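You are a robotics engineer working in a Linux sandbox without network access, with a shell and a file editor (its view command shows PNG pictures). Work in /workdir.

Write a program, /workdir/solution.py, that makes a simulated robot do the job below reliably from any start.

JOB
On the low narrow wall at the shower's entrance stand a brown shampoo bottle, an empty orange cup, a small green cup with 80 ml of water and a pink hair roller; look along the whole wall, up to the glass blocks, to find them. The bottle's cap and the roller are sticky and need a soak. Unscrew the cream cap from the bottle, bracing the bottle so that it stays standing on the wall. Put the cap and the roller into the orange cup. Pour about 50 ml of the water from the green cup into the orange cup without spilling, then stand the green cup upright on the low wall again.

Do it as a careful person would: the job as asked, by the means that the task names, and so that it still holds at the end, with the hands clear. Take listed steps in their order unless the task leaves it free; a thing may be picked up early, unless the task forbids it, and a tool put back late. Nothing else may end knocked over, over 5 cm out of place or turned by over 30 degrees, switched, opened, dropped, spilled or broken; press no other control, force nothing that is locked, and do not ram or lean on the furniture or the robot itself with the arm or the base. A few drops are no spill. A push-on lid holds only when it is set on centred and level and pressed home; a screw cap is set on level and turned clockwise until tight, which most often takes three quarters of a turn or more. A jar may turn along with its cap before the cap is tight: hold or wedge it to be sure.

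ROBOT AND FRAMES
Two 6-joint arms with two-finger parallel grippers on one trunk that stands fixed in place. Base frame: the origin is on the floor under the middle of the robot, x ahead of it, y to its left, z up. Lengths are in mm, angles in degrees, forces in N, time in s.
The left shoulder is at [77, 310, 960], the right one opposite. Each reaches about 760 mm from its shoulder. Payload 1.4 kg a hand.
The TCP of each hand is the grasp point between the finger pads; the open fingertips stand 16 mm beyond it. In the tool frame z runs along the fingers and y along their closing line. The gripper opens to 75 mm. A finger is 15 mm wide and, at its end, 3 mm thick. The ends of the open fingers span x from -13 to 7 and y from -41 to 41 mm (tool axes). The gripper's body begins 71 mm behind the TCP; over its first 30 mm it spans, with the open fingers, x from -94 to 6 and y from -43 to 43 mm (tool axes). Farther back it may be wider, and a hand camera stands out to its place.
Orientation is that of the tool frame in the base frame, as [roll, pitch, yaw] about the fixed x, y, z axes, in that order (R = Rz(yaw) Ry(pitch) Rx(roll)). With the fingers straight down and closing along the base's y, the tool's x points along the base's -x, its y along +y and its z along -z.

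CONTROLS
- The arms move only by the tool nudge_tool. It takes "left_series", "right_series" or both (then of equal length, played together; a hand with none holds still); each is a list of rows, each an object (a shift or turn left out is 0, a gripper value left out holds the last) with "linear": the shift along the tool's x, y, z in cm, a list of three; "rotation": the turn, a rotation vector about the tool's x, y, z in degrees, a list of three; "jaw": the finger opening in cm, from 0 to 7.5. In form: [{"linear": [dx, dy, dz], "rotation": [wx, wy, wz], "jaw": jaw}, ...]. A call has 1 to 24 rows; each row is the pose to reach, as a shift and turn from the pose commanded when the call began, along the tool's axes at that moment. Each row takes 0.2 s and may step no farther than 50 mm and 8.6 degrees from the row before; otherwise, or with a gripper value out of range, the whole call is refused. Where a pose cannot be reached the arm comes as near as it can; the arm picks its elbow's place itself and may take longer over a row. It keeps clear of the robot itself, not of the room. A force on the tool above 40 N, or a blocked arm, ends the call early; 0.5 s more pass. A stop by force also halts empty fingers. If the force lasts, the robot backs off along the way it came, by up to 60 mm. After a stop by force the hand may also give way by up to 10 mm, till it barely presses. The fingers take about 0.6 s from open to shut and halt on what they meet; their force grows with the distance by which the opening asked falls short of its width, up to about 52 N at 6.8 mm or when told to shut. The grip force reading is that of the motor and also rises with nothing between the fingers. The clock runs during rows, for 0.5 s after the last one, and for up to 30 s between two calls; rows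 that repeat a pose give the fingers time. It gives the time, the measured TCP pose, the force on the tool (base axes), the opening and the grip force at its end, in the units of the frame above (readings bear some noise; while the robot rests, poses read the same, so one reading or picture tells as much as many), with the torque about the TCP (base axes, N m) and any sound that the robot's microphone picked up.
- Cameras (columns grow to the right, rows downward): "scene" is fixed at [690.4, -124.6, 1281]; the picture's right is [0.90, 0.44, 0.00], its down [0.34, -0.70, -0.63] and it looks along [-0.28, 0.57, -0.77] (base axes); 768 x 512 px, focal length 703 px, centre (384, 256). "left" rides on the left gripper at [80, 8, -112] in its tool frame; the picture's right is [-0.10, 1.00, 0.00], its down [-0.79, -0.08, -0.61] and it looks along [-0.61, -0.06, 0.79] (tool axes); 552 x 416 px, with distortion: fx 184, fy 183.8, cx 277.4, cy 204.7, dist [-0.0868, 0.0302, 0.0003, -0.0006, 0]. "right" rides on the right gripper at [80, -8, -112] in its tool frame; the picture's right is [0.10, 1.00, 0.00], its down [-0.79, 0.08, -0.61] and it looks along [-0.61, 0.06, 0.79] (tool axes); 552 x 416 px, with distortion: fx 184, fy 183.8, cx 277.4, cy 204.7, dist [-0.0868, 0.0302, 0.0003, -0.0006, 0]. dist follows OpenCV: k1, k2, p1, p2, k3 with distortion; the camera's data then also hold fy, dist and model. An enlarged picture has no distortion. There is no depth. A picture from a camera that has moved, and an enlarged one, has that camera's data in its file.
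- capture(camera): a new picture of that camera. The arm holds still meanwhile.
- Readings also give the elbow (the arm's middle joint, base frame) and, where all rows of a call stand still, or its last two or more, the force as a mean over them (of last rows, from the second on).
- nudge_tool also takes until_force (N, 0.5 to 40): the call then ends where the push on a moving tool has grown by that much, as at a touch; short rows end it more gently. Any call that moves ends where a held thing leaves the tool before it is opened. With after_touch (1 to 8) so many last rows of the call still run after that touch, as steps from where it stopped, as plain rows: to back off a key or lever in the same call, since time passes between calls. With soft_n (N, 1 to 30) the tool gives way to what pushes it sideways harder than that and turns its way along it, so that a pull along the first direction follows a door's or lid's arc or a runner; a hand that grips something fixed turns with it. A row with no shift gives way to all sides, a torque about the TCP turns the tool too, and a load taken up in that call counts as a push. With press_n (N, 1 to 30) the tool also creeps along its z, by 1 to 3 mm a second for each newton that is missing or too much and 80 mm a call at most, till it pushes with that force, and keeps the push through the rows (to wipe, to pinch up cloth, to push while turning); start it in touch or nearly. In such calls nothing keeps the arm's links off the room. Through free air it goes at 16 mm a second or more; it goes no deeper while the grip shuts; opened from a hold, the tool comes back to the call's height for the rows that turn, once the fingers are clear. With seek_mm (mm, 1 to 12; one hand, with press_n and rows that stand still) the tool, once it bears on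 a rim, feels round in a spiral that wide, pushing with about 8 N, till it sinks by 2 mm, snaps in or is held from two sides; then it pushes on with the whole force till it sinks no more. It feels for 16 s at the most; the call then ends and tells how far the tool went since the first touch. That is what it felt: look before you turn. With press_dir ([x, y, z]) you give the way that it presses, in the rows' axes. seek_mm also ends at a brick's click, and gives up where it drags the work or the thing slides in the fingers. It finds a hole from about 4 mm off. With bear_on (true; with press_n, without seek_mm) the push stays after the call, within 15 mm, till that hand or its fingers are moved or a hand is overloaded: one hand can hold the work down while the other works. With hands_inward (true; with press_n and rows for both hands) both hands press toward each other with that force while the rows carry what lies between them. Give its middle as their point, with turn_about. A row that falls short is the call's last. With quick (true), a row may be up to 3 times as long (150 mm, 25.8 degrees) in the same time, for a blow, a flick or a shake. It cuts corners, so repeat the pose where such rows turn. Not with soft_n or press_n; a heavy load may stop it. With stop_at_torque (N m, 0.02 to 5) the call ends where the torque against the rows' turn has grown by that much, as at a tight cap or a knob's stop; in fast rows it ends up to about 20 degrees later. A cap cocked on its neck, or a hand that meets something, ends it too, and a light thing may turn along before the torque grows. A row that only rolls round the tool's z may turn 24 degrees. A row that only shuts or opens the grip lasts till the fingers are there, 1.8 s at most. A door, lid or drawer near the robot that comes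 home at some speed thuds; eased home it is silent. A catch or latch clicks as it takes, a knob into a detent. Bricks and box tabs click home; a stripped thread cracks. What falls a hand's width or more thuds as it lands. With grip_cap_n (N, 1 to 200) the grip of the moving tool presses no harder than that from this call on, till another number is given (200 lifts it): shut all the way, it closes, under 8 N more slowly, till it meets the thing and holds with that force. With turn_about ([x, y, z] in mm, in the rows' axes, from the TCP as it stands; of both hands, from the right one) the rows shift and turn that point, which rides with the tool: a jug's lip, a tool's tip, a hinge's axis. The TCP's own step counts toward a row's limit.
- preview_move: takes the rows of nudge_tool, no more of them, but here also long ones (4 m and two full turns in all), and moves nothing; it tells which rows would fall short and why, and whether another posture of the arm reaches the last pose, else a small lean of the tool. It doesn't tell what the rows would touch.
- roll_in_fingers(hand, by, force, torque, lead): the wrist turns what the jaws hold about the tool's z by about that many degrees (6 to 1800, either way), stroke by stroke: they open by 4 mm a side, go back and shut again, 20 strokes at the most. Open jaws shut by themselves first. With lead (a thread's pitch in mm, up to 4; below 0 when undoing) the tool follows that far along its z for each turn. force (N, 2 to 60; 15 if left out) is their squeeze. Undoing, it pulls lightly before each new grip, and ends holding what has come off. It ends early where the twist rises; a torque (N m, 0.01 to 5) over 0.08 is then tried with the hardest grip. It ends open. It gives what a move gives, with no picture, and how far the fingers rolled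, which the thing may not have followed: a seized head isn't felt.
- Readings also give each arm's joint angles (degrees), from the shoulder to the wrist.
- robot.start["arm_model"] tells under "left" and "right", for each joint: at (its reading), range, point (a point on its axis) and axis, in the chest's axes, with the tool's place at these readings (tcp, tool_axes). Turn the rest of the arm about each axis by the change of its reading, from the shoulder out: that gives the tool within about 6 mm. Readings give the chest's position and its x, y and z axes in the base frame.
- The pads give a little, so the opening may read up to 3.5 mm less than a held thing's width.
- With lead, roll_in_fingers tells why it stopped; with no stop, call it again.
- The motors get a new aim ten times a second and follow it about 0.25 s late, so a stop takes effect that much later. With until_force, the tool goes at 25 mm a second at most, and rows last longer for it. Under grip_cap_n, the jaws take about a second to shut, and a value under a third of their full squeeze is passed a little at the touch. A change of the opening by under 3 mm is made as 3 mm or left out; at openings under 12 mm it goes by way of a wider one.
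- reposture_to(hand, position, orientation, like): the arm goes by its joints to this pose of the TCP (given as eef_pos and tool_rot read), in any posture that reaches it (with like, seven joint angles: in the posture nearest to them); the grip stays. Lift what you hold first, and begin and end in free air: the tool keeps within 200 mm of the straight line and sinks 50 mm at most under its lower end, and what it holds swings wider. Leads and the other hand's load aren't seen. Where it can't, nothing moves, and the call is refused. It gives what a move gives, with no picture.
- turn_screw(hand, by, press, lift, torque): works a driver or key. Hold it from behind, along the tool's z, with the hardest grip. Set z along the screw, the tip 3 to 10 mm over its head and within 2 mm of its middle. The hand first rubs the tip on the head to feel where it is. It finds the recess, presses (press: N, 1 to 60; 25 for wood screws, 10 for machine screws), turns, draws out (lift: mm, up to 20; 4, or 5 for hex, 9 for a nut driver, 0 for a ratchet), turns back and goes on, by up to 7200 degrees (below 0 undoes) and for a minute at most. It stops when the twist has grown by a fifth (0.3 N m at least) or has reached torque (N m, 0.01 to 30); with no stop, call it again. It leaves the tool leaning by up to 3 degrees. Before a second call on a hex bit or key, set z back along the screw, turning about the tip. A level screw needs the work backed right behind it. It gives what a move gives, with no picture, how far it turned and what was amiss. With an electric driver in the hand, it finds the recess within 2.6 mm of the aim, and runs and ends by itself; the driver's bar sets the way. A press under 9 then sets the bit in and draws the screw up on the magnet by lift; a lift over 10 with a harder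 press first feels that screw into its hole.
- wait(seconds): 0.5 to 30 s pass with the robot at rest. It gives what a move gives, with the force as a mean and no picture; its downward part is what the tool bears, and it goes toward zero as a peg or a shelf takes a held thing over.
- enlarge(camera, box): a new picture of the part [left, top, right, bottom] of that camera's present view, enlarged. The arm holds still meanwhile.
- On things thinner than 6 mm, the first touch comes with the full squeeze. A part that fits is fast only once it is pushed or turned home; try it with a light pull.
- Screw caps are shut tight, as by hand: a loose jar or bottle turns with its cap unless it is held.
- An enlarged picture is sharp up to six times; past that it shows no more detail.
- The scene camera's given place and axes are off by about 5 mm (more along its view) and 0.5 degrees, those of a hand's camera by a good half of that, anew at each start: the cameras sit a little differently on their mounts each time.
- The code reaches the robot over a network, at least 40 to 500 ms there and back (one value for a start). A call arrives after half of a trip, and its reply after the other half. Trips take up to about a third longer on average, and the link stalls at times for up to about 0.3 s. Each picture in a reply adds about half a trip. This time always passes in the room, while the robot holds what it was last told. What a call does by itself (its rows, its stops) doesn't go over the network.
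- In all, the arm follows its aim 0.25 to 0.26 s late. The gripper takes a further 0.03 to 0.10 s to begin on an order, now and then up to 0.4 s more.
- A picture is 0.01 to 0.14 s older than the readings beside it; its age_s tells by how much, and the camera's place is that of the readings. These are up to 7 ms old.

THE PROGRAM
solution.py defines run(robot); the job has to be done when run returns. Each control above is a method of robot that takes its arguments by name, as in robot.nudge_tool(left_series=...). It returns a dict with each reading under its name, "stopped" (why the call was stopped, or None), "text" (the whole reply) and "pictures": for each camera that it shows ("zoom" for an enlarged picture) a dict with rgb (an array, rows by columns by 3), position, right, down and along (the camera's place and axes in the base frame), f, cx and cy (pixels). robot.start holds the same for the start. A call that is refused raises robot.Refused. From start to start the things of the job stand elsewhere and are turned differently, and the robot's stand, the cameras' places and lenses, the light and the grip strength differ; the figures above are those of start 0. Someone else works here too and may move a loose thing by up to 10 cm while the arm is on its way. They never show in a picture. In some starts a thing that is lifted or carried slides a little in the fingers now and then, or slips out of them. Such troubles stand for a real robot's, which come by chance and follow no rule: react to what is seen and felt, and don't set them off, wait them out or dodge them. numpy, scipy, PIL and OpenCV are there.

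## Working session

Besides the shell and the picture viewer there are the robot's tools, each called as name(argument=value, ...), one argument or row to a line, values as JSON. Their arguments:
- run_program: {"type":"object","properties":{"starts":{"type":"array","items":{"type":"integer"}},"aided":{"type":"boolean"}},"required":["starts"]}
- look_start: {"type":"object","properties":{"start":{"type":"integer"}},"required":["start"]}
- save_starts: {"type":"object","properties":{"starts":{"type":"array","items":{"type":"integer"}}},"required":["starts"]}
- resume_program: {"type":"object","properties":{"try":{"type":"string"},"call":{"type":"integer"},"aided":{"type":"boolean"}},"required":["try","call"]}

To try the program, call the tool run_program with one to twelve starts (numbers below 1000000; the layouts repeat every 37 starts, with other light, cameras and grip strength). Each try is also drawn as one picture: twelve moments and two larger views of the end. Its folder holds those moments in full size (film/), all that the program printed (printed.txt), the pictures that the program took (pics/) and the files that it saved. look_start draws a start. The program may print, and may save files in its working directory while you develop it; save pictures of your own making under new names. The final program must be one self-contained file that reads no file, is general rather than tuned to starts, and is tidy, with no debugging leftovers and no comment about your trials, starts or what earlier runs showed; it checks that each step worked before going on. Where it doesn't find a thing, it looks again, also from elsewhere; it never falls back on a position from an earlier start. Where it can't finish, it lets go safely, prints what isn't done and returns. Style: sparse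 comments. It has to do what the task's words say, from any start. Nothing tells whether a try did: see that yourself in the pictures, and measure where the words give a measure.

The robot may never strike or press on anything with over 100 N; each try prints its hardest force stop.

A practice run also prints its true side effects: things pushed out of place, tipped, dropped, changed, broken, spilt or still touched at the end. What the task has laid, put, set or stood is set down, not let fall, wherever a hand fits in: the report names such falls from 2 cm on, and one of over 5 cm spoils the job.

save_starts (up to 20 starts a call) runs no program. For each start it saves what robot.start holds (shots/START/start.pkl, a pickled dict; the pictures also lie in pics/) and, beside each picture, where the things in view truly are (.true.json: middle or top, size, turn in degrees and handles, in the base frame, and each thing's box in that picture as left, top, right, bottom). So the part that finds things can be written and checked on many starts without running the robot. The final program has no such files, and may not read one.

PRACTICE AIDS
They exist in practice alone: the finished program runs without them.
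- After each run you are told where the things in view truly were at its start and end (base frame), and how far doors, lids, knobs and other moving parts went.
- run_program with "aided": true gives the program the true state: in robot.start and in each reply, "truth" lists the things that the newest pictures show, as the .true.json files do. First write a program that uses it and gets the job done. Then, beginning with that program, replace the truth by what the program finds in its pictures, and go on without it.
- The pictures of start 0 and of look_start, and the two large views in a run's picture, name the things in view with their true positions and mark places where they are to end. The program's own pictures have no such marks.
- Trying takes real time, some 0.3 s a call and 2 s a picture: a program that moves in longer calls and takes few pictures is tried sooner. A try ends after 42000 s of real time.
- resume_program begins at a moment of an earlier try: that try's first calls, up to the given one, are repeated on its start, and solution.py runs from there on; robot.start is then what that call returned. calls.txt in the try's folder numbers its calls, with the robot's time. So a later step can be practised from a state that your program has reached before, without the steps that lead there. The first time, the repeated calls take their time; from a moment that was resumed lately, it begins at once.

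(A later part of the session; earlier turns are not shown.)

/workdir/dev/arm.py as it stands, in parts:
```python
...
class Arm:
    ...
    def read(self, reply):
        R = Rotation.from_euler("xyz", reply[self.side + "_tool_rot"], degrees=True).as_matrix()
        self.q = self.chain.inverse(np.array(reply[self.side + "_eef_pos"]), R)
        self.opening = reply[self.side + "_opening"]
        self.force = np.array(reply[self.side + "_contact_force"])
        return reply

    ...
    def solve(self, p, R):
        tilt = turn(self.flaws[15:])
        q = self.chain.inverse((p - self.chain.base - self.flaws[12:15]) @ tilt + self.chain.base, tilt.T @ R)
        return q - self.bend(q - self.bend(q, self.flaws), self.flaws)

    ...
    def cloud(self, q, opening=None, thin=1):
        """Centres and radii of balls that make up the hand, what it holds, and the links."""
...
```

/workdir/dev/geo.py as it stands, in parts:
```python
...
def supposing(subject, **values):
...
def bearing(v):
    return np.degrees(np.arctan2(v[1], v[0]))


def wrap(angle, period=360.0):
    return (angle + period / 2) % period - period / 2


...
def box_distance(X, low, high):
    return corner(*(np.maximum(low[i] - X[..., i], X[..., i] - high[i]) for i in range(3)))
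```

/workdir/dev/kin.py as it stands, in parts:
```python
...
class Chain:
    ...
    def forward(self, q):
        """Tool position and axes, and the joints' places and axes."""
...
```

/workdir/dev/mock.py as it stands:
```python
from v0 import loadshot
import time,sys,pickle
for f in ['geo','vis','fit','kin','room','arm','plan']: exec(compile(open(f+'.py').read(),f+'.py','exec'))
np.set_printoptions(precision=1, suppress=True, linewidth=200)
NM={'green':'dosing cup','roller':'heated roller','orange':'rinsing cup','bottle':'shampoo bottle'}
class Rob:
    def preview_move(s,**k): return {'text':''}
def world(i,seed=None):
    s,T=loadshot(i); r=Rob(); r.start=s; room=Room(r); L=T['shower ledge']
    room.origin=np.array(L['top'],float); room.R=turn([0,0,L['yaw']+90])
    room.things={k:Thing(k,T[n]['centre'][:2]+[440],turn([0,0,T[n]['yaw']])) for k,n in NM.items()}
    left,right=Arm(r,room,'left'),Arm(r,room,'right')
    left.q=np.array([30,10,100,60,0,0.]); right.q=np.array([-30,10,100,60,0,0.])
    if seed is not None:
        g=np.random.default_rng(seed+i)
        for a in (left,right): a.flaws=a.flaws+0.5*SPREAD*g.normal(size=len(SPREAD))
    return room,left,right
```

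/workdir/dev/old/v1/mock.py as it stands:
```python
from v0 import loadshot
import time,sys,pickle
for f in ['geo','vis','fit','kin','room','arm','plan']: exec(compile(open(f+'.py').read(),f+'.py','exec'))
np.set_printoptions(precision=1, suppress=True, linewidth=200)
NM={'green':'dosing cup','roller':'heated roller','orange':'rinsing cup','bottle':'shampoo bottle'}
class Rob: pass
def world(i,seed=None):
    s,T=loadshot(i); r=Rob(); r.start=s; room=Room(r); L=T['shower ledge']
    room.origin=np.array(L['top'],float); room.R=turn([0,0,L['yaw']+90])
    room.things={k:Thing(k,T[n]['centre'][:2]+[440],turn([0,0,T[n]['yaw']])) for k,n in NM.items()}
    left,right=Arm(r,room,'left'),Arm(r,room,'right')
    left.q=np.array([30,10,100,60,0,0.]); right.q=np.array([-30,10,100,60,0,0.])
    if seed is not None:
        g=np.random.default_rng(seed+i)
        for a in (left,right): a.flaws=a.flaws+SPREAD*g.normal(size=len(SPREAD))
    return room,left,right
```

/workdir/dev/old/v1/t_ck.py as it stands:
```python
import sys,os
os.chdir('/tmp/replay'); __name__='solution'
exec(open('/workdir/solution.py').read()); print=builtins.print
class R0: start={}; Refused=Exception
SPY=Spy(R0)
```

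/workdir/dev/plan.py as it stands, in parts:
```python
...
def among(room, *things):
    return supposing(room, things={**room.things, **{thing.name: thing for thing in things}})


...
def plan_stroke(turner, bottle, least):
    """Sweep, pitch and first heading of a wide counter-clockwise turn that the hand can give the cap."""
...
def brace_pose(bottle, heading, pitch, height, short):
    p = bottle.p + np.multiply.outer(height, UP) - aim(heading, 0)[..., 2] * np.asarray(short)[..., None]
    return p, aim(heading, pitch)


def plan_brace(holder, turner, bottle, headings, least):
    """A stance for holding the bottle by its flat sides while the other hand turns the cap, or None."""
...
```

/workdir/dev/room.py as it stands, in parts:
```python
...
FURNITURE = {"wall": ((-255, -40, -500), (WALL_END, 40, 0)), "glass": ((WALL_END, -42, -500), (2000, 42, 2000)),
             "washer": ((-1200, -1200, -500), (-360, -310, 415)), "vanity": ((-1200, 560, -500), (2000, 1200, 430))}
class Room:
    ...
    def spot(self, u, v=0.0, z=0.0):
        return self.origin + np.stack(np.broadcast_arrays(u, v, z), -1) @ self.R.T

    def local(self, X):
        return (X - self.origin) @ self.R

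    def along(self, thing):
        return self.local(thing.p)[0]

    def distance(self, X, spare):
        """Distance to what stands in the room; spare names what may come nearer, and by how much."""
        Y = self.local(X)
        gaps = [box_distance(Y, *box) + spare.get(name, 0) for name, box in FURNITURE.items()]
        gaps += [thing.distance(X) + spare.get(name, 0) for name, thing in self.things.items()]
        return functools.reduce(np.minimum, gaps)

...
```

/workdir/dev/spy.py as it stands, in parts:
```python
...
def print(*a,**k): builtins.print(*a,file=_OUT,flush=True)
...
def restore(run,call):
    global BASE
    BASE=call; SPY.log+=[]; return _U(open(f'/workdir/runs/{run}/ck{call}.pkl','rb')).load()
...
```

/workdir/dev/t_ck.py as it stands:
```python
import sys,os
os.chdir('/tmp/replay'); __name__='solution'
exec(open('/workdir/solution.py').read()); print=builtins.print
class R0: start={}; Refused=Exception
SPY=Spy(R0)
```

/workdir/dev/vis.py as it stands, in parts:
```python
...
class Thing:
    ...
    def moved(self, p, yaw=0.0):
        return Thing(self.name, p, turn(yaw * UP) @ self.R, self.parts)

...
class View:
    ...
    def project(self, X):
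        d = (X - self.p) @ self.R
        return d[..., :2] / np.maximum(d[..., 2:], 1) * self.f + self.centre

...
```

run_program(
  starts=[1,3,7,16,18,29],
  aided=true,
)

```text
start 1: the program ran to its end; ended at 357 s after 308 calls; force stops 0; side effects: none; picture: runs/031_start1/film.png
truly, at the start (base frame, mm): shampoo bottle middle [351.0, 266.0, 521.0], turned -117.0 degrees; shampoo bottle cap middle [351.0, 266.0, 615.0], turned -117.0 degrees; rinsing cup middle [348.0, 76.0, 488.0], turned 55.0 degrees; heated roller middle [354.0, -14.0, 470.0], turned 17.0 degrees; dosing cup middle [350.0, 168.0, 470.0], turned 0.0 degrees; shower ledge top [350.0, 180.0, 440.0], turned 0.0 degrees
truly, at the end (base frame, mm): shampoo bottle middle [343.0, 264.0, 521.0], turned -104.0 degrees; shampoo bottle cap middle [348.0, 86.0, 456.0], turned 163.0 degrees; rinsing cup middle [346.0, 77.0, 488.0], turned 56.0 degrees; heated roller middle [354.0, -14.0, 470.0], turned 17.0 degrees; dosing cup middle [350.0, 168.0, 470.0], turned 0.0 degrees; shower ledge top [350.0, 180.0, 440.0], turned 0.0 degrees
231 Trouble: there is no clear way for the left arm
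246 Trouble: there is no clear way for the left arm
260 Trouble: there is no clear way for the left arm
274 Trouble: there is no clear way for the left arm
288 Trouble: there is no clear way for the left arm
302 Trouble: there is no clear way for the left arm
308 Not done: put the roller into the orange cup; pour the water and stand the green cup down

start 3: the program ran to its end; ended at 636 s after 455 calls; force stops 0; side effects: none; picture: runs/031_start3/film.png
truly, at the start (base frame, mm): shampoo bottle middle [345.0, 421.0, 521.0], turned 70.0 degrees; shampoo bottle cap middle [345.0, 421.0, 615.0], turned 70.0 degrees; rinsing cup middle [346.0, 88.0, 488.0], turned -92.0 degrees; heated roller middle [350.0, 9.0, 470.0], turned 0.0 degrees; dosing cup middle [334.0, 241.0, 470.0], turned 86.0 degrees; shower ledge top [350.0, 230.0, 440.0], turned 0.0 degrees
truly, at the end (base frame, mm): shampoo bottle middle [350.0, 403.0, 521.0], turned 68.0 degrees; shampoo bottle cap middle [346.0, 92.0, 456.0], turned 41.0 degrees; rinsing cup middle [343.0, 89.0, 488.0], turned -92.0 degrees; heated roller middle [343.0, 91.0, 497.0], turned 9.0 degrees; dosing cup middle [350.0, 183.0, 470.0], turned 87.0 degrees; shower ledge top [350.0, 230.0, 440.0], turned 0.0 degrees
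148 Trouble: the right arm fell short of its goal
272 Trouble: moved: bottle
ml 62.6
ml 20.6
455 Done.

start 7: the program ran to its end; ended at 906 s after 564 calls; force stops 0; side effects: none; picture: runs/031_start7/film.png
truly, at the start (base frame, mm): shampoo bottle middle [345.0, 291.0, 521.0], turned -159.0 degrees; shampoo bottle cap middle [345.0, 291.0, 615.0], turned -159.0 degrees; rinsing cup middle [335.0, 117.0, 488.0], turned -180.0 degrees; heated roller middle [329.0, -98.0, 470.0], turned 76.0 degrees; dosing cup middle [362.0, 201.0, 470.0], turned -72.0 degrees; shower ledge top [350.0, 130.0, 440.0], turned 0.0 degrees
truly, at the end (base frame, mm): shampoo bottle middle [346.0, 297.0, 521.0], turned -154.0 degrees; shampoo bottle cap middle [341.0, 116.0, 456.0], turned 158.0 degrees; rinsing cup middle [345.0, 118.0, 488.0], turned -180.0 degrees; heated roller middle [329.0, -98.0, 470.0], turned 76.0 degrees; dosing cup middle [358.0, 192.0, 470.0], turned -72.0 degrees
44 Trouble: there is no clear way for the left arm
205 Trouble: the right arm fell short of its goal
238 Trouble: the right arm fell short of its goal
428 Trouble: there is no clear way for the left arm
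437 Trouble: there is no clear way for the left arm
445 Trouble: there is no clear way for the left arm
453 Trouble: there is no clear way for the left arm
461 Trouble: there is no clear way for the left arm
469 Trouble: there is no clear way for the left arm
564 Not done: put the roller into the orange cup; pour the water and stand the green cup down

start 16: the program ran to its end; ended at 612 s after 421 calls; force stops 0; side effects: none; picture: runs/031_start16/film.png
truly, at the start (base frame, mm): shampoo bottle middle [544.0, 48.0, 521.0], turned -102.0 degrees; shampoo bottle cap middle [544.0, 48.0, 615.0], turned -102.0 degrees; rinsing cup middle [361.0, -131.0, 488.0], turned 38.0 degrees; heated roller middle [318.0, -198.0, 470.0], turned -44.0 degrees; dosing cup middle [482.0, -31.0, 470.0], turned 39.0 degrees; shower ledge top [410.0, -84.0, 440.0], turned -45.0 degrees
truly, at the end (base frame, mm): shampoo bottle middle [536.0, 33.0, 521.0], turned -101.0 degrees; shampoo bottle cap middle [357.0, -123.0, 457.0], turned -89.0 degrees; rinsing cup middle [360.0, -131.0, 488.0], turned 38.0 degrees; heated roller middle [361.0, -139.0, 497.0], turned -26.0 degrees; dosing cup middle [425.0, -78.0, 470.0], turned -40.0 degrees; shower ledge top [410.0, -84.0, 440.0], turned -45.0 degrees
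ml 62.1
ml 13.6
421 Done.

start 18: the program ran to its end; ended at 1136 s after 1177 calls; force stops 0; side effects: shampoo ledge tipped; shampoo ledge on the floor; shampoo ledge was pushed out of place; shampoo ledge was dropped, not set down; picture: runs/031_start18/film.png
truly, at the start (base frame, mm): shampoo bottle middle [479.0, -1.0, 521.0], turned -127.0 degrees; shampoo bottle cap middle [479.0, -1.0, 615.0], turned -127.0 degrees; rinsing cup middle [321.0, -165.0, 488.0], turned -126.0 degrees; heated roller middle [252.0, -221.0, 470.0], turned 129.0 degrees; dosing cup middle [412.0, -98.0, 470.0], turned 137.0 degrees; shower ledge top [374.0, -120.0, 440.0], turned -45.0 degrees
truly, at the end (base frame, mm): shampoo bottle middle [535.0, -175.0, 50.0], turned -127.0 degrees; shampoo bottle cap middle [316.0, -168.0, 456.0], turned 160.0 degrees; rinsing cup middle [321.0, -164.0, 488.0], turned -125.0 degrees; heated roller middle [317.0, -167.0, 497.0], turned 129.0 degrees; dosing cup middle [404.0, -90.0, 470.0], turned 137.0 degrees; shower ledge top [374.0, -120.0, 440.0], turned -45.0 degrees
3 Trouble: the wall is not in sight
7 Trouble: the wall is not in sight
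168 Trouble: the right arm was stopped: stopped in row 6 (right hand): the arm was blocked; the commanded pose is 
222 Trouble: moved: bottle
313 Trouble: the right arm was stopped: stopped in row 10 (right hand): the arm was blocked; the commanded pose is
324 Trouble: row 1 steps farther than a row can; nothing moved
ml 63.6
ml 25.6
ml 25.6
610 Trouble: too little water has gone into the orange cup
618 Trouble: row 1 steps farther than a row can; nothing moved
652 Trouble: there is no clear way for the left arm
711 Trouble: there is no clear way for the left arm
769 Trouble: there is no clear way for the left arm
827 Trouble: there is no clear way for the left arm
885 Trouble: there is no clear way for the left arm
943 Trouble: there is no clear way for the left arm
1001 Trouble: there is no clear way for the left arm
1059 Trouble: there is no clear way for the left arm
1117 Trouble: there is no clear way for the left arm
1175 Trouble: there is no clear way for the left arm
1175 Not done: pour the water and stand the green cup down; put the bottle and the orange cup back

start 29: the program ran to its end; ended at 263 s after 171 calls; force stops 0; side effects: none; picture: runs/031_start29/film.png
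truly, at the start (base frame, mm): shampoo bottle middle [363.0, 206.0, 521.0], turned -105.0 degrees; shampoo bottle cap middle [363.0, 206.0, 615.0], turned -105.0 degrees; rinsing cup middle [346.0, -34.0, 488.0], turned 70.0 degrees; heated roller middle [360.0, -114.0, 470.0], turned -21.0 degrees; dosing cup middle [333.0, 63.0, 470.0], turned 92.0 degrees; shower ledge top [350.0, 80.0, 440.0], turned 0.0 degrees
truly, at the end (base frame, mm): shampoo bottle middle [363.0, 206.0, 521.0], turned -105.0 degrees; shampoo bottle cap middle [363.0, 206.0, 615.0], turned -105.0 degrees; rinsing cup middle [346.0, -34.0, 488.0], turned 70.0 degrees; heated roller middle [360.0, -114.0, 470.0], turned -21.0 degrees; dosing cup middle [333.0, 63.0, 470.0], turned 92.0 degrees; shower ledge top [350.0, 80.0, 440.0], turned 0.0 degrees
45 Trouble: the left arm was stopped: stopped in row 5 (left hand): the arm was blocked (forearm on something out
69 Trouble: the left arm was stopped: stopped in row 2 (left hand): the arm was blocked (forearm on something out
92 Trouble: the left arm was stopped: stopped in row 5 (left hand): the arm was blocked (forearm on something out
115 Trouble: the left arm was stopped: stopped in row 4 (left hand): the arm was blocked (forearm on something out
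139 Trouble: the left arm was stopped: stopped in row 2 (left hand): the arm was blocked (forearm on something out
162 Trouble: the left arm was stopped: stopped in row 5 (left hand): the arm was blocked (forearm on something out
171 Not done: unscrew the cap and put it into the orange cup; put the roller into the orange cup; pour the water a
```

```bash
cd /workdir/dev; cat t33.py; tail -2 /tmp/b.txt | cut -c1-300; cat > t4.py <<'EOF'
from mock import *
for i in (33,16,20,26,18):
  for seed in 0,100:
    room,L,R=world(i,seed); b=room.things['bottle']; print(i,seed,{k[0]:round(room.along(t)) for k,t in room.things.items()},'wall',room.origin,round(bearing(room.R[:,0])),end=': ')
    room.things={'bottle':b}; t0=time.time()
    for H,Tn in (R,L),(L,R):
      print('\n   ',H.side,end=' ')
      for u in range(-200,200,24):
        off=(room.spot(u,10)-H.chain.base)[:2]
        if not 400<np.linalg.norm(off)<690: continue
        site=b.moved(room.spot(u,10),wrap(bearing(off)-bearing(b.R[:,0]),180))
        with among(room,site):
            o=[]
            for least in 7,3.5,2:
                st=plan_brace(H,Tn,site,bearing(off)+np.arange(-25,26,5),least)
                if st:
                    p,Rm=brace_pose(site,*st)
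                    with supposing(H,q=H.solve(p,Rm),opening=40): o=[least,int(st[2]),plan_stroke(Tn,site,0.5)[0]]
                    break
            print(u,*o,end=' | ')
    print(f'{time.time()-t0:.0f}s')
EOF
OMP_NUM_THREADS=1 timeout 500 python3 t4.py
```

```text
from mock import *
for i in 33,4:
  room,L,Rr=world(i,0); b=room.things['green']
  for arm in L,Rr:
    grip=GRIPS['green']
    h,p=grid(HEADINGS,PITCHES).T
    R=aim(h,p); P=b.p+grip.height*UP
    q=arm.solve(np.broadcast_to(P,R.shape[:-1]),R); e=arm.ease(q)
    with alone(arm): 
        c=arm.clearance(q,grip.opening,green=14)
        cs=[arm.clearance(q,grip.opening,green=99,**{k:99 for k in ('bottle','orange','wall','glass') if k!=n}) for n in ('bottle','orange','wall','glass')]
    m=rate_grasps(b,arm,grip,h,p)
    k=np.argsort(-np.minimum(2*(e-3),c-3))[:7]
    print(i,arm.side); print(np.c_[h,p,e,c,m,np.array(cs).T][k].round().astype(int))
29 BRACE r 75 22 126  ROL r37/90/74 POUR r58/160/90 110 180 2s
31 o-38>-59 l66/70/90 m17; g66>15 l58/350/90 m17; b176>88 l31/350/90 m19; BRACE r 69 25 130  b88>176 l41/249/120 m16; ROL l37/0/74 POUR l58/50/110 50 180 4s
33 0 {'g': 115, 'r': -111, 'o': 4, 'b': 210} wall [410. -84. 440.] 45: 
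    right -8 | 16 | 40 | 64 | 88 7 80 120 | 112 7 80 120 | 136 7 95 110 | 160 3.5 110 70 | 184 | 
    left -200 3.5 110 60 | -176 7 122 90 | -152 7 110 100 | -128 7 95 80 | -104 7 95 80 | -80 7 80 120 | -56 7 80 120 | -32 7 80 120 | -8 7 80 120 | 16 7 80 100 | 40 7 80 100 | 64 7 80 100 | 88 7 80 120 | 112 7 80 110 | 136 | 160 | 184 | 8s
33 100 {'g': 115, 'r': -111, 'o': 4, 'b': 210} wall [410. -84. 440.] 45: 
    right -8 | 16 | 40 | 64 | 88 3.5 80 120 | 112 | 136 | 160 | 184 | 
    left -200 | -176 2 122 50 | -152 3.5 122 60 | -128 2 110 50 | -104 | -80 | -56 | -32 | -8 | 16 | 40 7 110 70 | 64 | 88 | 112 | 136 | 160 | 184 | 20s
16 0 {'g': 88, 'r': -146, 'o': -68, 'b': 188} wall [410. -84. 440.] 45: 
    right -8 | 16 | 40 | 64 | 88 7 80 120 | 112 3.5 80 120 | 136 | 160 | 184 | 
    left -200 2 122 50 | -176 3.5 122 60 | -152 3.5 110 60 | -128 3.5 110 60 | -104 | -80 | -56 | -32 | -8 | 16 | 40 | 64 | 88 | 112 | 136 | 160 | 184 | 19s
16 100 {'g': 88, 'r': -146, 'o': -68, 'b': 188} wall [410. -84. 440.] 45: 
    right -8 | 16 | 40 | 64 | 88 7 80 120 | 112 7 80 120 | 136 7 95 110 | 160 2 110 70 | 184 | 
    left -200 7 122 80 | -176 7 122 90 | -152 7 110 90 | -128 7 110 90 | -104 7 80 120 | -80 7 95 90 | -56 7 80 120 | -32 7 80 120 | -8 7 80 120 | 16 7 80 100 | 40 7 80 100 | 64 7 80 120 | 88 7 80 120 | 112 7 95 110 | 136 | 160 | 184 | 8s
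20 0 {'g': 95, 'r': -174, 'o': -30, 'b': 205} wall [ 374. -120.  440.] 45: 
    right 64 | 88 | 112 | 136 7 80 120 | 160 3.5 80 70 | 184 | 
    left -200 | -176 2 110 50 | -152 7 110 70 | -128 7 122 70 | -104 7 110 80 | -80 7 110 80 | -56 7 95 80 | -32 7 95 80 | -8 2 80 50 | 16 3.5 80 60 | 40 7 95 70 | 64 2 95 50 | 88 | 112 | 136 | 160 | 184 | 14s
20 100 {'g': 95, 'r': -174, 'o': -30, 'b': 205} wall [ 374. -120.  440.] 45: 
    right 64 | 88 | 112 3.5 80 120 | 136 7 80 120 | 160 3.5 80 70 | 184 2 80 50 | 
    left -200 | -176 2 120 50 | -152 2 122 50 | -128 7 95 70 | -104 7 110 90 | -80 7 110 70 | -56 7 95 80 | -32 7 95 80 | -8 3.5 80 60 | 16 3.5 95 60 | 40 3.5 95 60 | 64 | 88 | 112 | 136 | 160 | 184 | 14s
26 0 {'g': 70, 'r': -132, 'o': -30, 'b': 151} wall [ 374. -120.  440.] 45: 
    right 64 | 88 | 112 | 136 7 80 120 | 160 3.5 80 70 | 184 2 80 50 | 
    left -200 | -176 | -152 3.5 110 60 | -128 7 122 90 | -104 7 95 90 | -80 7 95 90 | -56 7 95 90 | -32 7 80 90 | -8 7 110 70 | 16 7 95 70 | 40 7 95 70 | 64 | 88 | 112 2 95 50 | 136 | 160 | 184 | 12s
26 100 {'g': 70, 'r': -132, 'o': -30, 'b': 151} wall [ 374. -120.  440.] 45: 
    right 64 | 88 | 112 | 136 7 80 120 | 160 3.5 80 70 | 184 2 95 50 | 
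    left -200 | -176 2 110 50 | -152 2 110 50 | -128 7 122 70 | -104 7 110 80 | -80 7 95 70 | -56 3.5 95 60 | -32 3.5 80 60 | -8 2 95 50 | 16 3.5 95 70 | 40 3.5 110 60 | 64 2 95 50 | 88 | 112 | 136 | 160 | 184 | 16s
18 0 {'g': 42, 'r': -158, 'o': -69, 'b': 158} wall [ 374. -120.  440.] 45: 
    right 64 | 88 | 112 | 136 | 160 | 184 | 
    left -200 | -176 2 120 50 | -152 7 110 80 | -128 7 122 90 | -104 7 95 90 | -80 7 110 90 | -56 7 110 90 | -32 7 80 120 | -8 7 95 120 | 16 7 80 120 | 40 7 80 120 | 64 7 80 100 | 88 7 80 100 | 112 7 80 100 | 136 7 80 120 | 160 | 184 | 10s
18 100 {'g': 42, 'r': -158, 'o': -69, 'b': 158} wall [ 374. -120.  440.] 45: 
    right 64 | 88 | 112 | 136 7 80 120 | 160 3.5 80 70 | 184 2 95 50 | 
    left -200 | -176 3.5 110 70 | -152 7 110 80 | -128 7 122 90 | -104 7 110 90 | -80 7 110 100 | -56 7 110 90 | -32 7 95 120 | -8 7 95 120 | 16 7 95 120 | 40 7 95 100 | 64 7 95 100 | 88 7 95 100 | 112 7 95 100 | 136 7 95 120 | 160 | 184 | 8s
```

```bash
cd /workdir/runs; echo S1; grep -nE "pick|set_down|brace|!!|comes|in_cup|Trouble|CK" 031_start1/trace.txt | cut -c1-200 | head -24; awk '/^\[22[0-9] |^\[23[0-3] /' 031_start1/trace.txt | cut -c1-200; echo S29; sed -n '/^\[2[0-9] /,/^\[50 /p' 031_start29/trace.txt | cut -c1-260 | head -32
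```

```text
S1
22:CK 30 after start
39:CK 55 after pick
40:[55 70s cpu1.7]  pick bottle l31/10/90 bottle[353, 266, 526] y-117 t0
50:CK 69 after set_down
51:[69 85s cpu0.9]  set_down orange[348, 76, 488] y55 t0 green[350, 168, 470] y0 t0 roller[354, -14, 470] y17 t0 bottle[343, 266, 521] y-104 t0
67:CK 95 after brace
68:[95 121s cpu1.4]  brace [ 75.  28. 134.  32.] bottle[343, 265, 521] y-104 t0
84:[126 162s cpu0.0]  comes_away False 29.9 bottle[343, 264, 521] y-103 t0 cap[342, 264, 615] y-54 t0
89:[134 180s cpu0.0]  comes_away False 29.9 bottle[343, 264, 521] y-104 t0 cap[342, 264, 616] y-4 t0
94:[142 198s cpu0.0]  comes_away False 29.9 bottle[343, 264, 521] y-104 t0 cap[343, 263, 616] y45 t0
99:[152 218s cpu0.0]  comes_away False 29.7 bottle[343, 264, 521] y-104 t0 cap[343, 264, 617] y95 t0
104:[160 235s cpu0.0]  comes_away False 29.9 bottle[343, 263, 521] y-104 t0 cap[343, 263, 617] y144 t0
109:[171 256s cpu0.0]  comes_away True 29.9 bottle[343, 263, 521] y-104 t0 cap[343, 252, 641] y-165 t5
113:CK 178 after open_bottle
126:CK 203 after put_in
129:[206 306s cpu0.3]  in_cup cap True cap[348, 86, 456] y163 t0
131:  !! 208 preview_move None ['left hand would fall short: row 24 (row 24: the arm would meet the other arm; short by 14.0 mm and 9.0 degrees; no clear posture reaches the last pose from here; it do
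132:  !! 209 preview_move None ['left hand would fall short: row 23, 24 (row 23: the arm would meet the other arm; short by 4.0 mm and 4.0 degrees; no clear posture reaches the last pose from here; it
133:  !! 210 preview_move None ['left hand would fall short: row 23, 24 (row 23: the arm would meet the other arm; short by 5.0 mm and 4.0 degrees; no clear posture reaches the last pose from here; it
134:  !! 211 preview_move None ['left hand would fall short: row 24 (row 24: the arm would meet the other arm; short by 44.0 mm and 0.0 degrees; no clear posture reaches the last pose from here; it do
135:  !! 212 preview_move None ['left hand would fall short: row 24 (row 24: the arm would meet the other arm; short by 44.0 mm and 0.0 degrees; no clear posture reaches the last pose from here; it do
136:  !! 213 preview_move None ['left hand would fall short: row 24 (row 24: the arm would meet the other arm; short by 50.0 mm and 0.0 degrees; no clear posture reaches the last pose from here; it do
137:  !! 214 preview_move None ['left hand would fall short: row 24 (row 24: the arm would meet the other arm; short by 14.0 mm and 9.0 degrees; no clear posture reaches the last pose from here; it do
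138:  !! 215 preview_move None ['left hand would fall short: row 21, 22, 23, 24 (row 21: the arm would meet the other arm; short by 6.0 mm and 5.0 degrees; no clear posture reaches the last pose from 
[233 313s cpu0.2]  survey unseen {'green'} moved 
S29
[20 27s] r look o0.97/56 g1.00/28 r0.97/36 b0.76/47 vague 1.6 jump [-0.6 -1.6 -0.6  0.1 -0.1  0.1] things 0.2 0.0 0.6 1.9
[22 34s cpu0.0] r travel q [ 35. -15. 111.  55.  -2.   3.] err [-0.14, -0.12, -0.02, 0.03, 0.12, 0.33]
[24 39s cpu0.0] l travel q [-21.  24. 147.  -8. -11.  26.] err [0.25, 0.49, 0.13, -0.11, -0.03, 0.01]
[25 39s cpu0.1] l calibrate (array([-1.2,  0.9, -1.9]), 0.98)
[26 39s] l look o1.00/24 g0.97/33 r0.00/0 b0.82/71 vague 2.0 jump [-1.3  1.8  0.7  0.2 -0.3  0.2] things 0.0 0.4 0.0 2.0
[28 44s cpu0.0] l travel q [-37.  51.  92.  37.  -2. -18.] err [-0.08, -0.14, 0.43, -0.27, 0.19, -0.04]
[29 44s cpu0.1] l calibrate (array([-1.2,  0.9, -1.9]), 0.98)
[30 44s] l look o0.89/40 g1.00/37 r1.00/16 b0.80/69 vague 1.8 jump [ 0.3 -2.  -0.8 -0.1  0.1 -0. ] things 0.8 0.5 0.0 1.2
CK 30 after start
[31 50s cpu0.0] l jaw (52,) 52.1
[33 55s cpu0.0] l travel q [-11.  21. 106.  54.  -1. -51.] err [-0.09, -0.05, -0.04, 0.14, 0.31, 0.15]
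[34 55s cpu0.2]  survey unseen  moved 
[35 55s] l look o0.89/42 g0.97/33 r0.92/11 b0.82/36 vague 2.0 jump [ 0.2 -1.5  0.4 -0.1  0.3 -0.1] things 1.0 0.2 0.0 0.5
[37 61s cpu0.0] l travel q [-10.  50. 115.  16.  -1. -51.] err [-0.46, -1.1, 0.0, 0.05, -0.26, -0.18]
[38 61s cpu0.2]  survey unseen  moved 
[43 68s cpu0.0] l line [357.5 205.2 675. ] miss [ 0.2 -1.9  0.6 -0.1 -0.3 -0.5] F [-6.2 -7.1  9.3]
[44 68s] l look o1.00/42 g0.86/54 r0.00/0 b0.77/61 vague 1.5 jump [-0.5 -1.7  0.2  0.   0.  -0.2] things 1.4 1.2 0.0 0.9
  !! 45 nudge_tool stopped in row 5 (left hand): the arm was blocked (forearm on something outside); the commanded pose is now the measured one []
Trouble: the left arm was stopped: stopped in row 5 (left hand): the arm was blocked (forearm on something outside); the commanded pose is now the measured one
[47 72s cpu0.2]  survey unseen  moved 
[48 74s cpu0.0] l jaw (52,) 52.1
[52 81s cpu0.0] l travel q [-22. -20. 117.  54.  -8. -50.] err [-0.06, -0.56, 0.35, -0.03, 0.21, 0.2]
[53 81s cpu0.2]  survey unseen  moved 
[53 81s cpu0.4]  recover orange[346, -34, 488] y70 t0 green[333, 63, 470] y92 t0 roller[360, -114, 470] y-21 t0 bottle[363, 206, 521] y-105 t0
[54 87s cpu0.0] l jaw (52,) 52.1
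[56 91s cpu0.0] l travel q [-10.  21. 106.  53.  -1. -51.] err [0.2, -0.19, 0.28, -0.18, 0.24, -0.12]
[57 91s cpu0.1]  survey unseen  moved 
[58 91s] l look o0.70/30 g0.97/34 r0.89/8 b0.82/37 vague 2.0 jump [ 0.7  0.7  0.3 -0.   0.1  0.2] things 0.0 0.8 0.0 0.8
[60 96s cpu0.0] l travel q [-10.  50. 115.  15.  -1. -51.] err [-0.46, -1.76, -0.25, -0.33, 0.05, -0.31]
[61 96s cpu0.2]  survey unseen  moved 
[66 103s cpu0.0] l line [357.6 205.3 675. ] miss [-8.3 -0.6 -3.2  0.5  1.1 -0.4] F [ -2.  -11.7  -3.1]
[67 103s] l look o1.00/50 g0.84/52 r0.00/0 b0.75/60 vague 1.5 jump [-1.3 -1.2 -1.   0.1 -0.  -0.3] things 0.8 1.5 0.0 1.5
```

View /workdir/runs/031_start29/film.png

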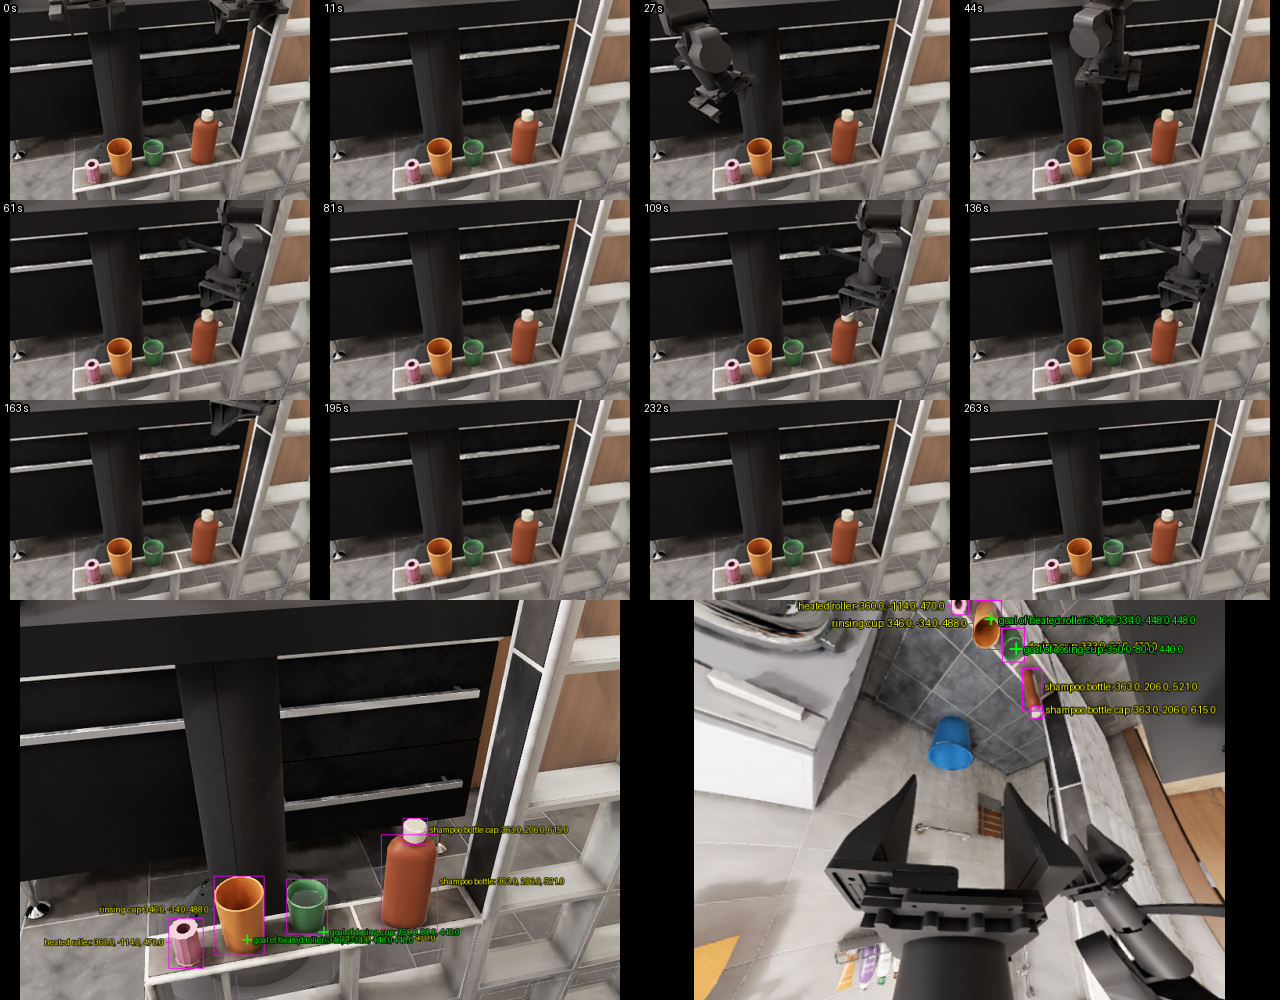

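```bash
cd /workdir/dev; cat > t1.py <<'EOF'
exec(open('t_ck.py').read())
import glob
def state(run,call):
    cks=sorted(int(f.split('/ck')[-1][:-4]) for f in glob.glob(f'/workdir/runs/{run}/ck*'))
    job=restore(run,max(c for c in cks if c<=call))
    log=pickle.load(open(f'/workdir/runs/{run}/log.pkl','rb'))[1]
    return job,log
for run in '031_start29','031_start18':
  log=pickle.load(open(f'/workdir/runs/{run}/log.pkl','rb'))[1]
  for i,(n,kw,o) in enumerate(log):
    if o.get('stopped'):
        job,_=state(run,i+1); room=job.room
        for a in job.arms: a.read(o)
        a=job.left if 'left' in o['stopped'] else job.right
        X,r=a.cloud(a.q); Y=room.local(X); 
        print(run,i+1,o['stopped'][:90],a.q,'elbow',o[a.side+'_elbow'],a.chain.forward(a.q)[2][2])
        for k,b in FURNITURE.items():
            d=box_distance(Y,*b)-r; j=d.argmin()
            if d[j]<50: print('    ',k,round(d[j]),'link',j-(r==0).sum(),Y[j],r[j])
        for k,t in room.things.items():
            d=t.distance(X)-r; j=d.argmin()
            if d[j]<30: print('    ',k,round(d[j]),'link',j-(r==0).sum(),Y[j],r[j])
  print(room.origin,bearing(room.R[:,0]),{k:t.p for k,t in room.things.items()})
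EOF
python3 t1.py
```

```text
031_start29 45 stopped in row 5 (left hand): the arm was blocked (forearm on something outside); the comm [-11.   50.5 114.3  13.9  -1.4 -50.9] elbow [280.0, 256.9, 1128.1] [ 279.4  257.1 1127.8]
     glass 31 link -713 [220.2 -60.2 300.9] 0.0
     bottle 28 link -64 [141.5   3.3 213.6] 0.0
031_start29 69 stopped in row 2 (left hand): the arm was blocked (forearm on something outside); the comm [-11.   50.9 113.2  11.6  -1.3 -51. ] elbow [281.1, 256.8, 1126.0] [ 280.8  256.8 1126.1]
     glass 36 link 8 [176.2  74.2 689.5] 40.0
     bottle 25 link -64 [138.4 -13.6 211.3] 0.0
031_start29 92 stopped in row 5 (left hand): the arm was blocked (forearm on something outside); the comm [-11.   50.3 113.8  13.6  -1.3 -50.9] elbow [279.0, 258.1, 1129.0] [ 278.9  257.5 1128.5]
     glass 34 link -713 [219.9 -65.2 303.3] 0.0
     bottle 29 link -64 [141.   -3.4 215. ] 0.0
031_start29 115 stopped in row 4 (left hand): the arm was blocked (forearm on something outside); the comm [-11.   50.1 113.8  13.9  -1.5 -50.8] elbow [279.0, 257.2, 1128.9] [ 278.5  257.3 1128.9]
     glass 35 link -713 [219.1 -65.  303.8] 0.0
     bottle 30 link -64 [140.1  -2.6 216. ] 0.0
031_start29 139 stopped in row 2 (left hand): the arm was blocked (forearm on something outside); the comm [-11.   51.1 113.3  11.2  -1.2 -50.6] elbow [280.9, 257.1, 1126.1] [ 281.2  256.8 1125.6]
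     glass 36 link 8 [176.2  73.8 689. ] 40.0
     bottle 24 link -64 [139.1 -13.8 210. ] 0.0
031_start29 162 stopped in row 5 (left hand): the arm was blocked (forearm on something outside); the comm [-11.   50.2 113.7  12.9  -1.4 -50.9] elbow [279.0, 257.2, 1129.0] [ 278.8  257.4 1128.6]
     glass 36 link 8 [176.8  76.3 692. ] 40.0
     bottle 29 link -64 [139.4  -7.7 215. ] 0.0
[346.   77.5 440. ] 90.11060545907476 {'orange': array([341.5, -37.3, 440. ]), 'green': array([327.5,  60.6, 440. ]), 'roller': array([ 355.3, -118.5,  440. ]), 'bottle': array([357.9, 205. , 440. ])}
031_start18 168 stopped in row 6 (right hand): the arm was blocked; the commanded pose is now the measured [34.6 83.3 50.8 39.6  2.2 -6.5] elbow [291.9, -140.1, 990.8] [ 292.3 -139.7  990.9]
     glass 18 link 19 [192.5   1.2 357.6] 35.0
     bottle 3 link -330 [140.   26.8 182.1] 0.0
031_start18 313 stopped in row 10 (right hand): the arm was blocked; the commanded pose is now the measure [32.1 74.6 52.  49.7  4.  -5.8] elbow [293.0, -153.7, 1030.1] [ 292.7 -154.3 1030.3]
     glass 18 link 19 [192.5 -23.6 425.2] 35.0
[ 373.6 -125.3  440. ] 44.99530760833588 {'orange': array([ 322.2, -172.6,  440. ]), 'green': array([ 413. , -106.6,  440. ]), 'roller': array([ 251.7, -228.6,  440. ]), 'bottle': array([475.4, -45.7, 440. ])}
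```

View /workdir/runs/031_start18/film.png

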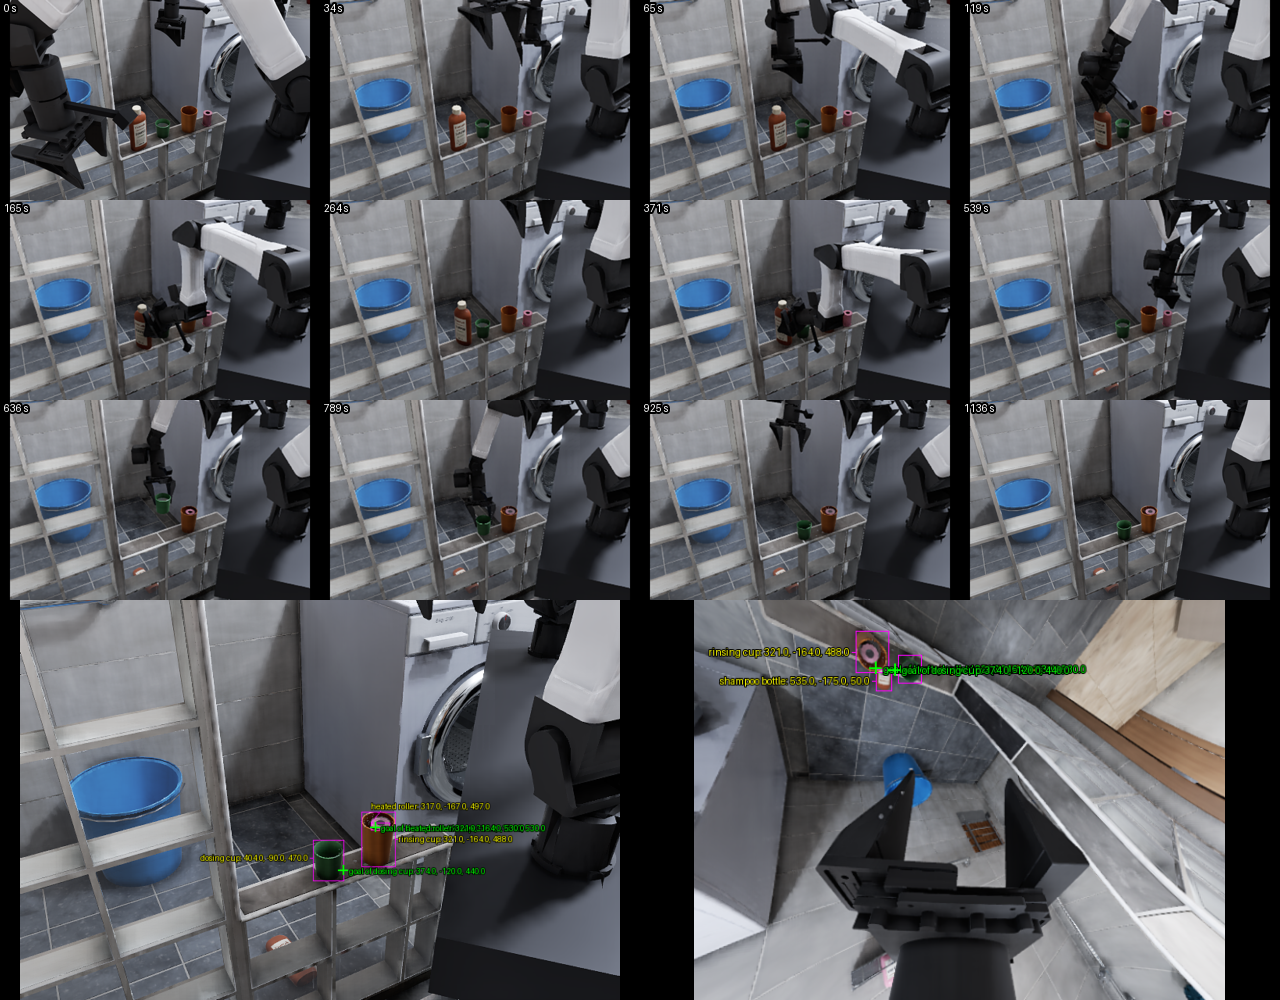

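```bash
cd /workdir/dev; ls ../runs/031_start18/film | head -30 | tr '\n' ' '; cat > t5.py <<'EOF'
exec(open('t_ck.py').read())
import glob
run='031_start18'
start,log=pickle.load(open(f'/workdir/runs/{run}/log.pkl','rb'))
job=restore(run,min(int(f.split('/ck')[-1][:-4]) for f in glob.glob(f'/workdir/runs/{run}/ck*') if int(f.split('/ck')[-1][:-4])>120))
eye=job.room.eye; ims=[]
for f in sorted(glob.glob(f'/workdir/runs/{run}/film/*.png')):
    import re
    print(f)
fs=sorted(glob.glob(f'/workdir/runs/{run}/film/*.png'))
for k,T in (2,65),(4,165),(6,371),(9,789):
    im=cv2.resize(cv2.imread(fs[k]),None,fx=1.5,fy=1.5)
    o=[o for n,kw,o in log if n=='nudge_tool' and o['t']>=T-1.5][0]
    for a in job.arms:
        a.read(o); a.held=None; X,r=a.cloud(a.q); q=eye.project(X)*1.5; d=(X-eye.p)@eye.R[:,2]
        for c,rr,dd in zip(q,r,d):
            if rr: cv2.circle(im,c.astype(int).tolist(),int(rr*eye.f*1.5/dd),(0,255,255),1)
    ims.append(im[:520,380:1100])
cv2.imwrite('/tmp/p.png',np.vstack([np.hstack(ims[:2]),np.hstack(ims[2:])]))
EOF
python3 t5.py | head -3
```

```text
00_0s.png 01_34s.png 02_65s.png 03_119s.png 04_165s.png 05_264s.png 06_371s.png 07_539s.png 08_636s.png 09_789s.png 10_925s.png 11_1136s.png /workdir/runs/031_start18/film/00_0s.png
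/workdir/runs/031_start18/film/01_34s.png
/workdir/runs/031_start18/film/02_65s.png
```

View /tmp/p.png

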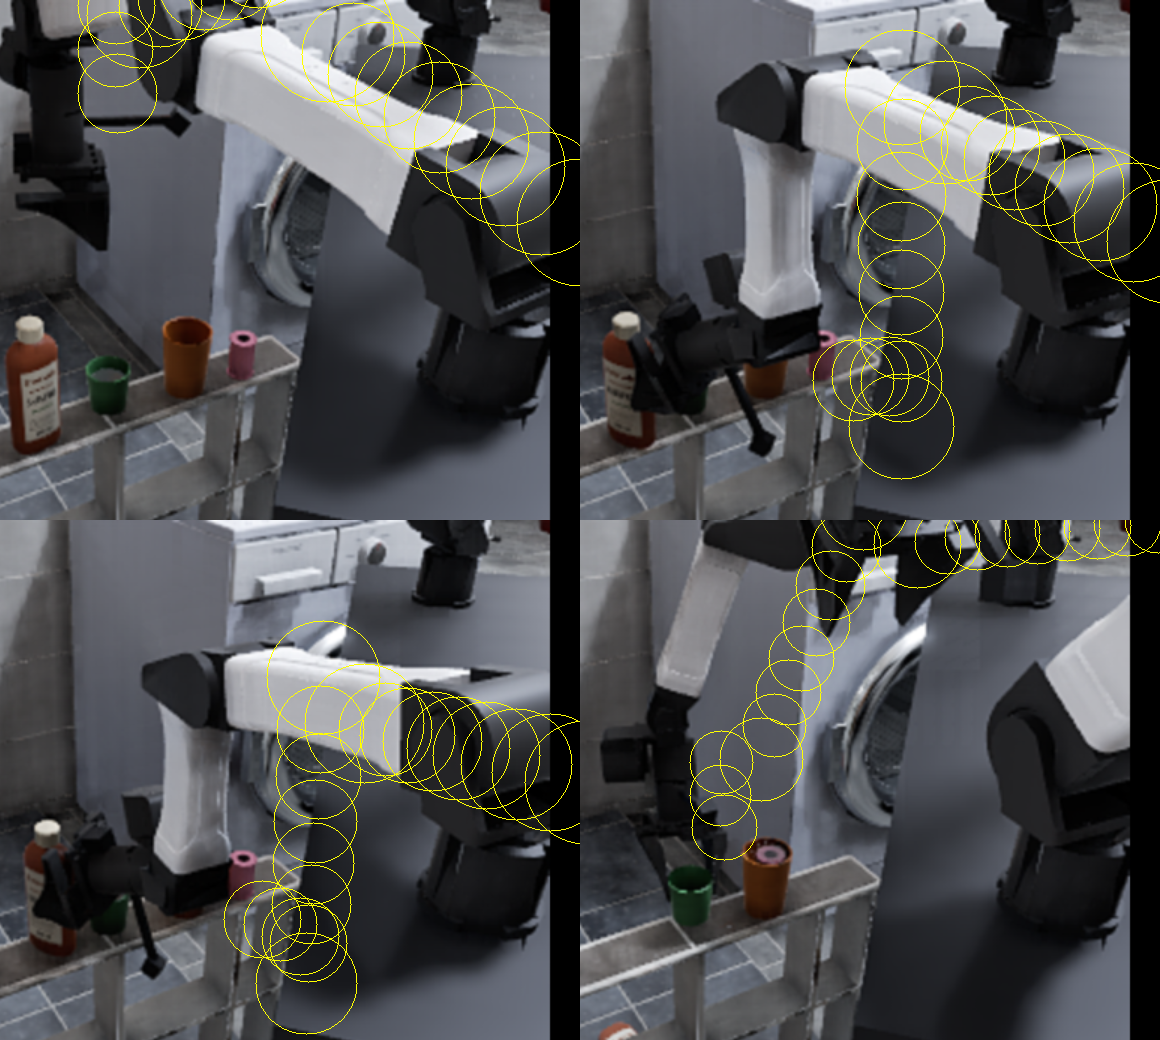

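```bash
cd /workdir/dev; sed -i 's/cv2.resize(cv2.imread(fs\[k\]),None,fx=1.5,fy=1.5)/cv2.resize(cv2.imread(fs[k]),(1152,768),interpolation=cv2.INTER_CUBIC); im=(255*(im\/255)**.6).astype(np.uint8)/; s/im\[:520,380:1100\]/im[:620,400:1000]/; s/if rr: cv2.circle/if not rr: cv2.circle(im,c.astype(int).tolist(),1,(0,0,255),-1)\n            if rr: cv2.circle/' t5.py; python3 t5.py >/dev/null; python3 -c "
import cv2; print(cv2.imread('/workdir/runs/031_start18/film/02_65s.png').shape)"
```

```text
(400, 640, 3)
```

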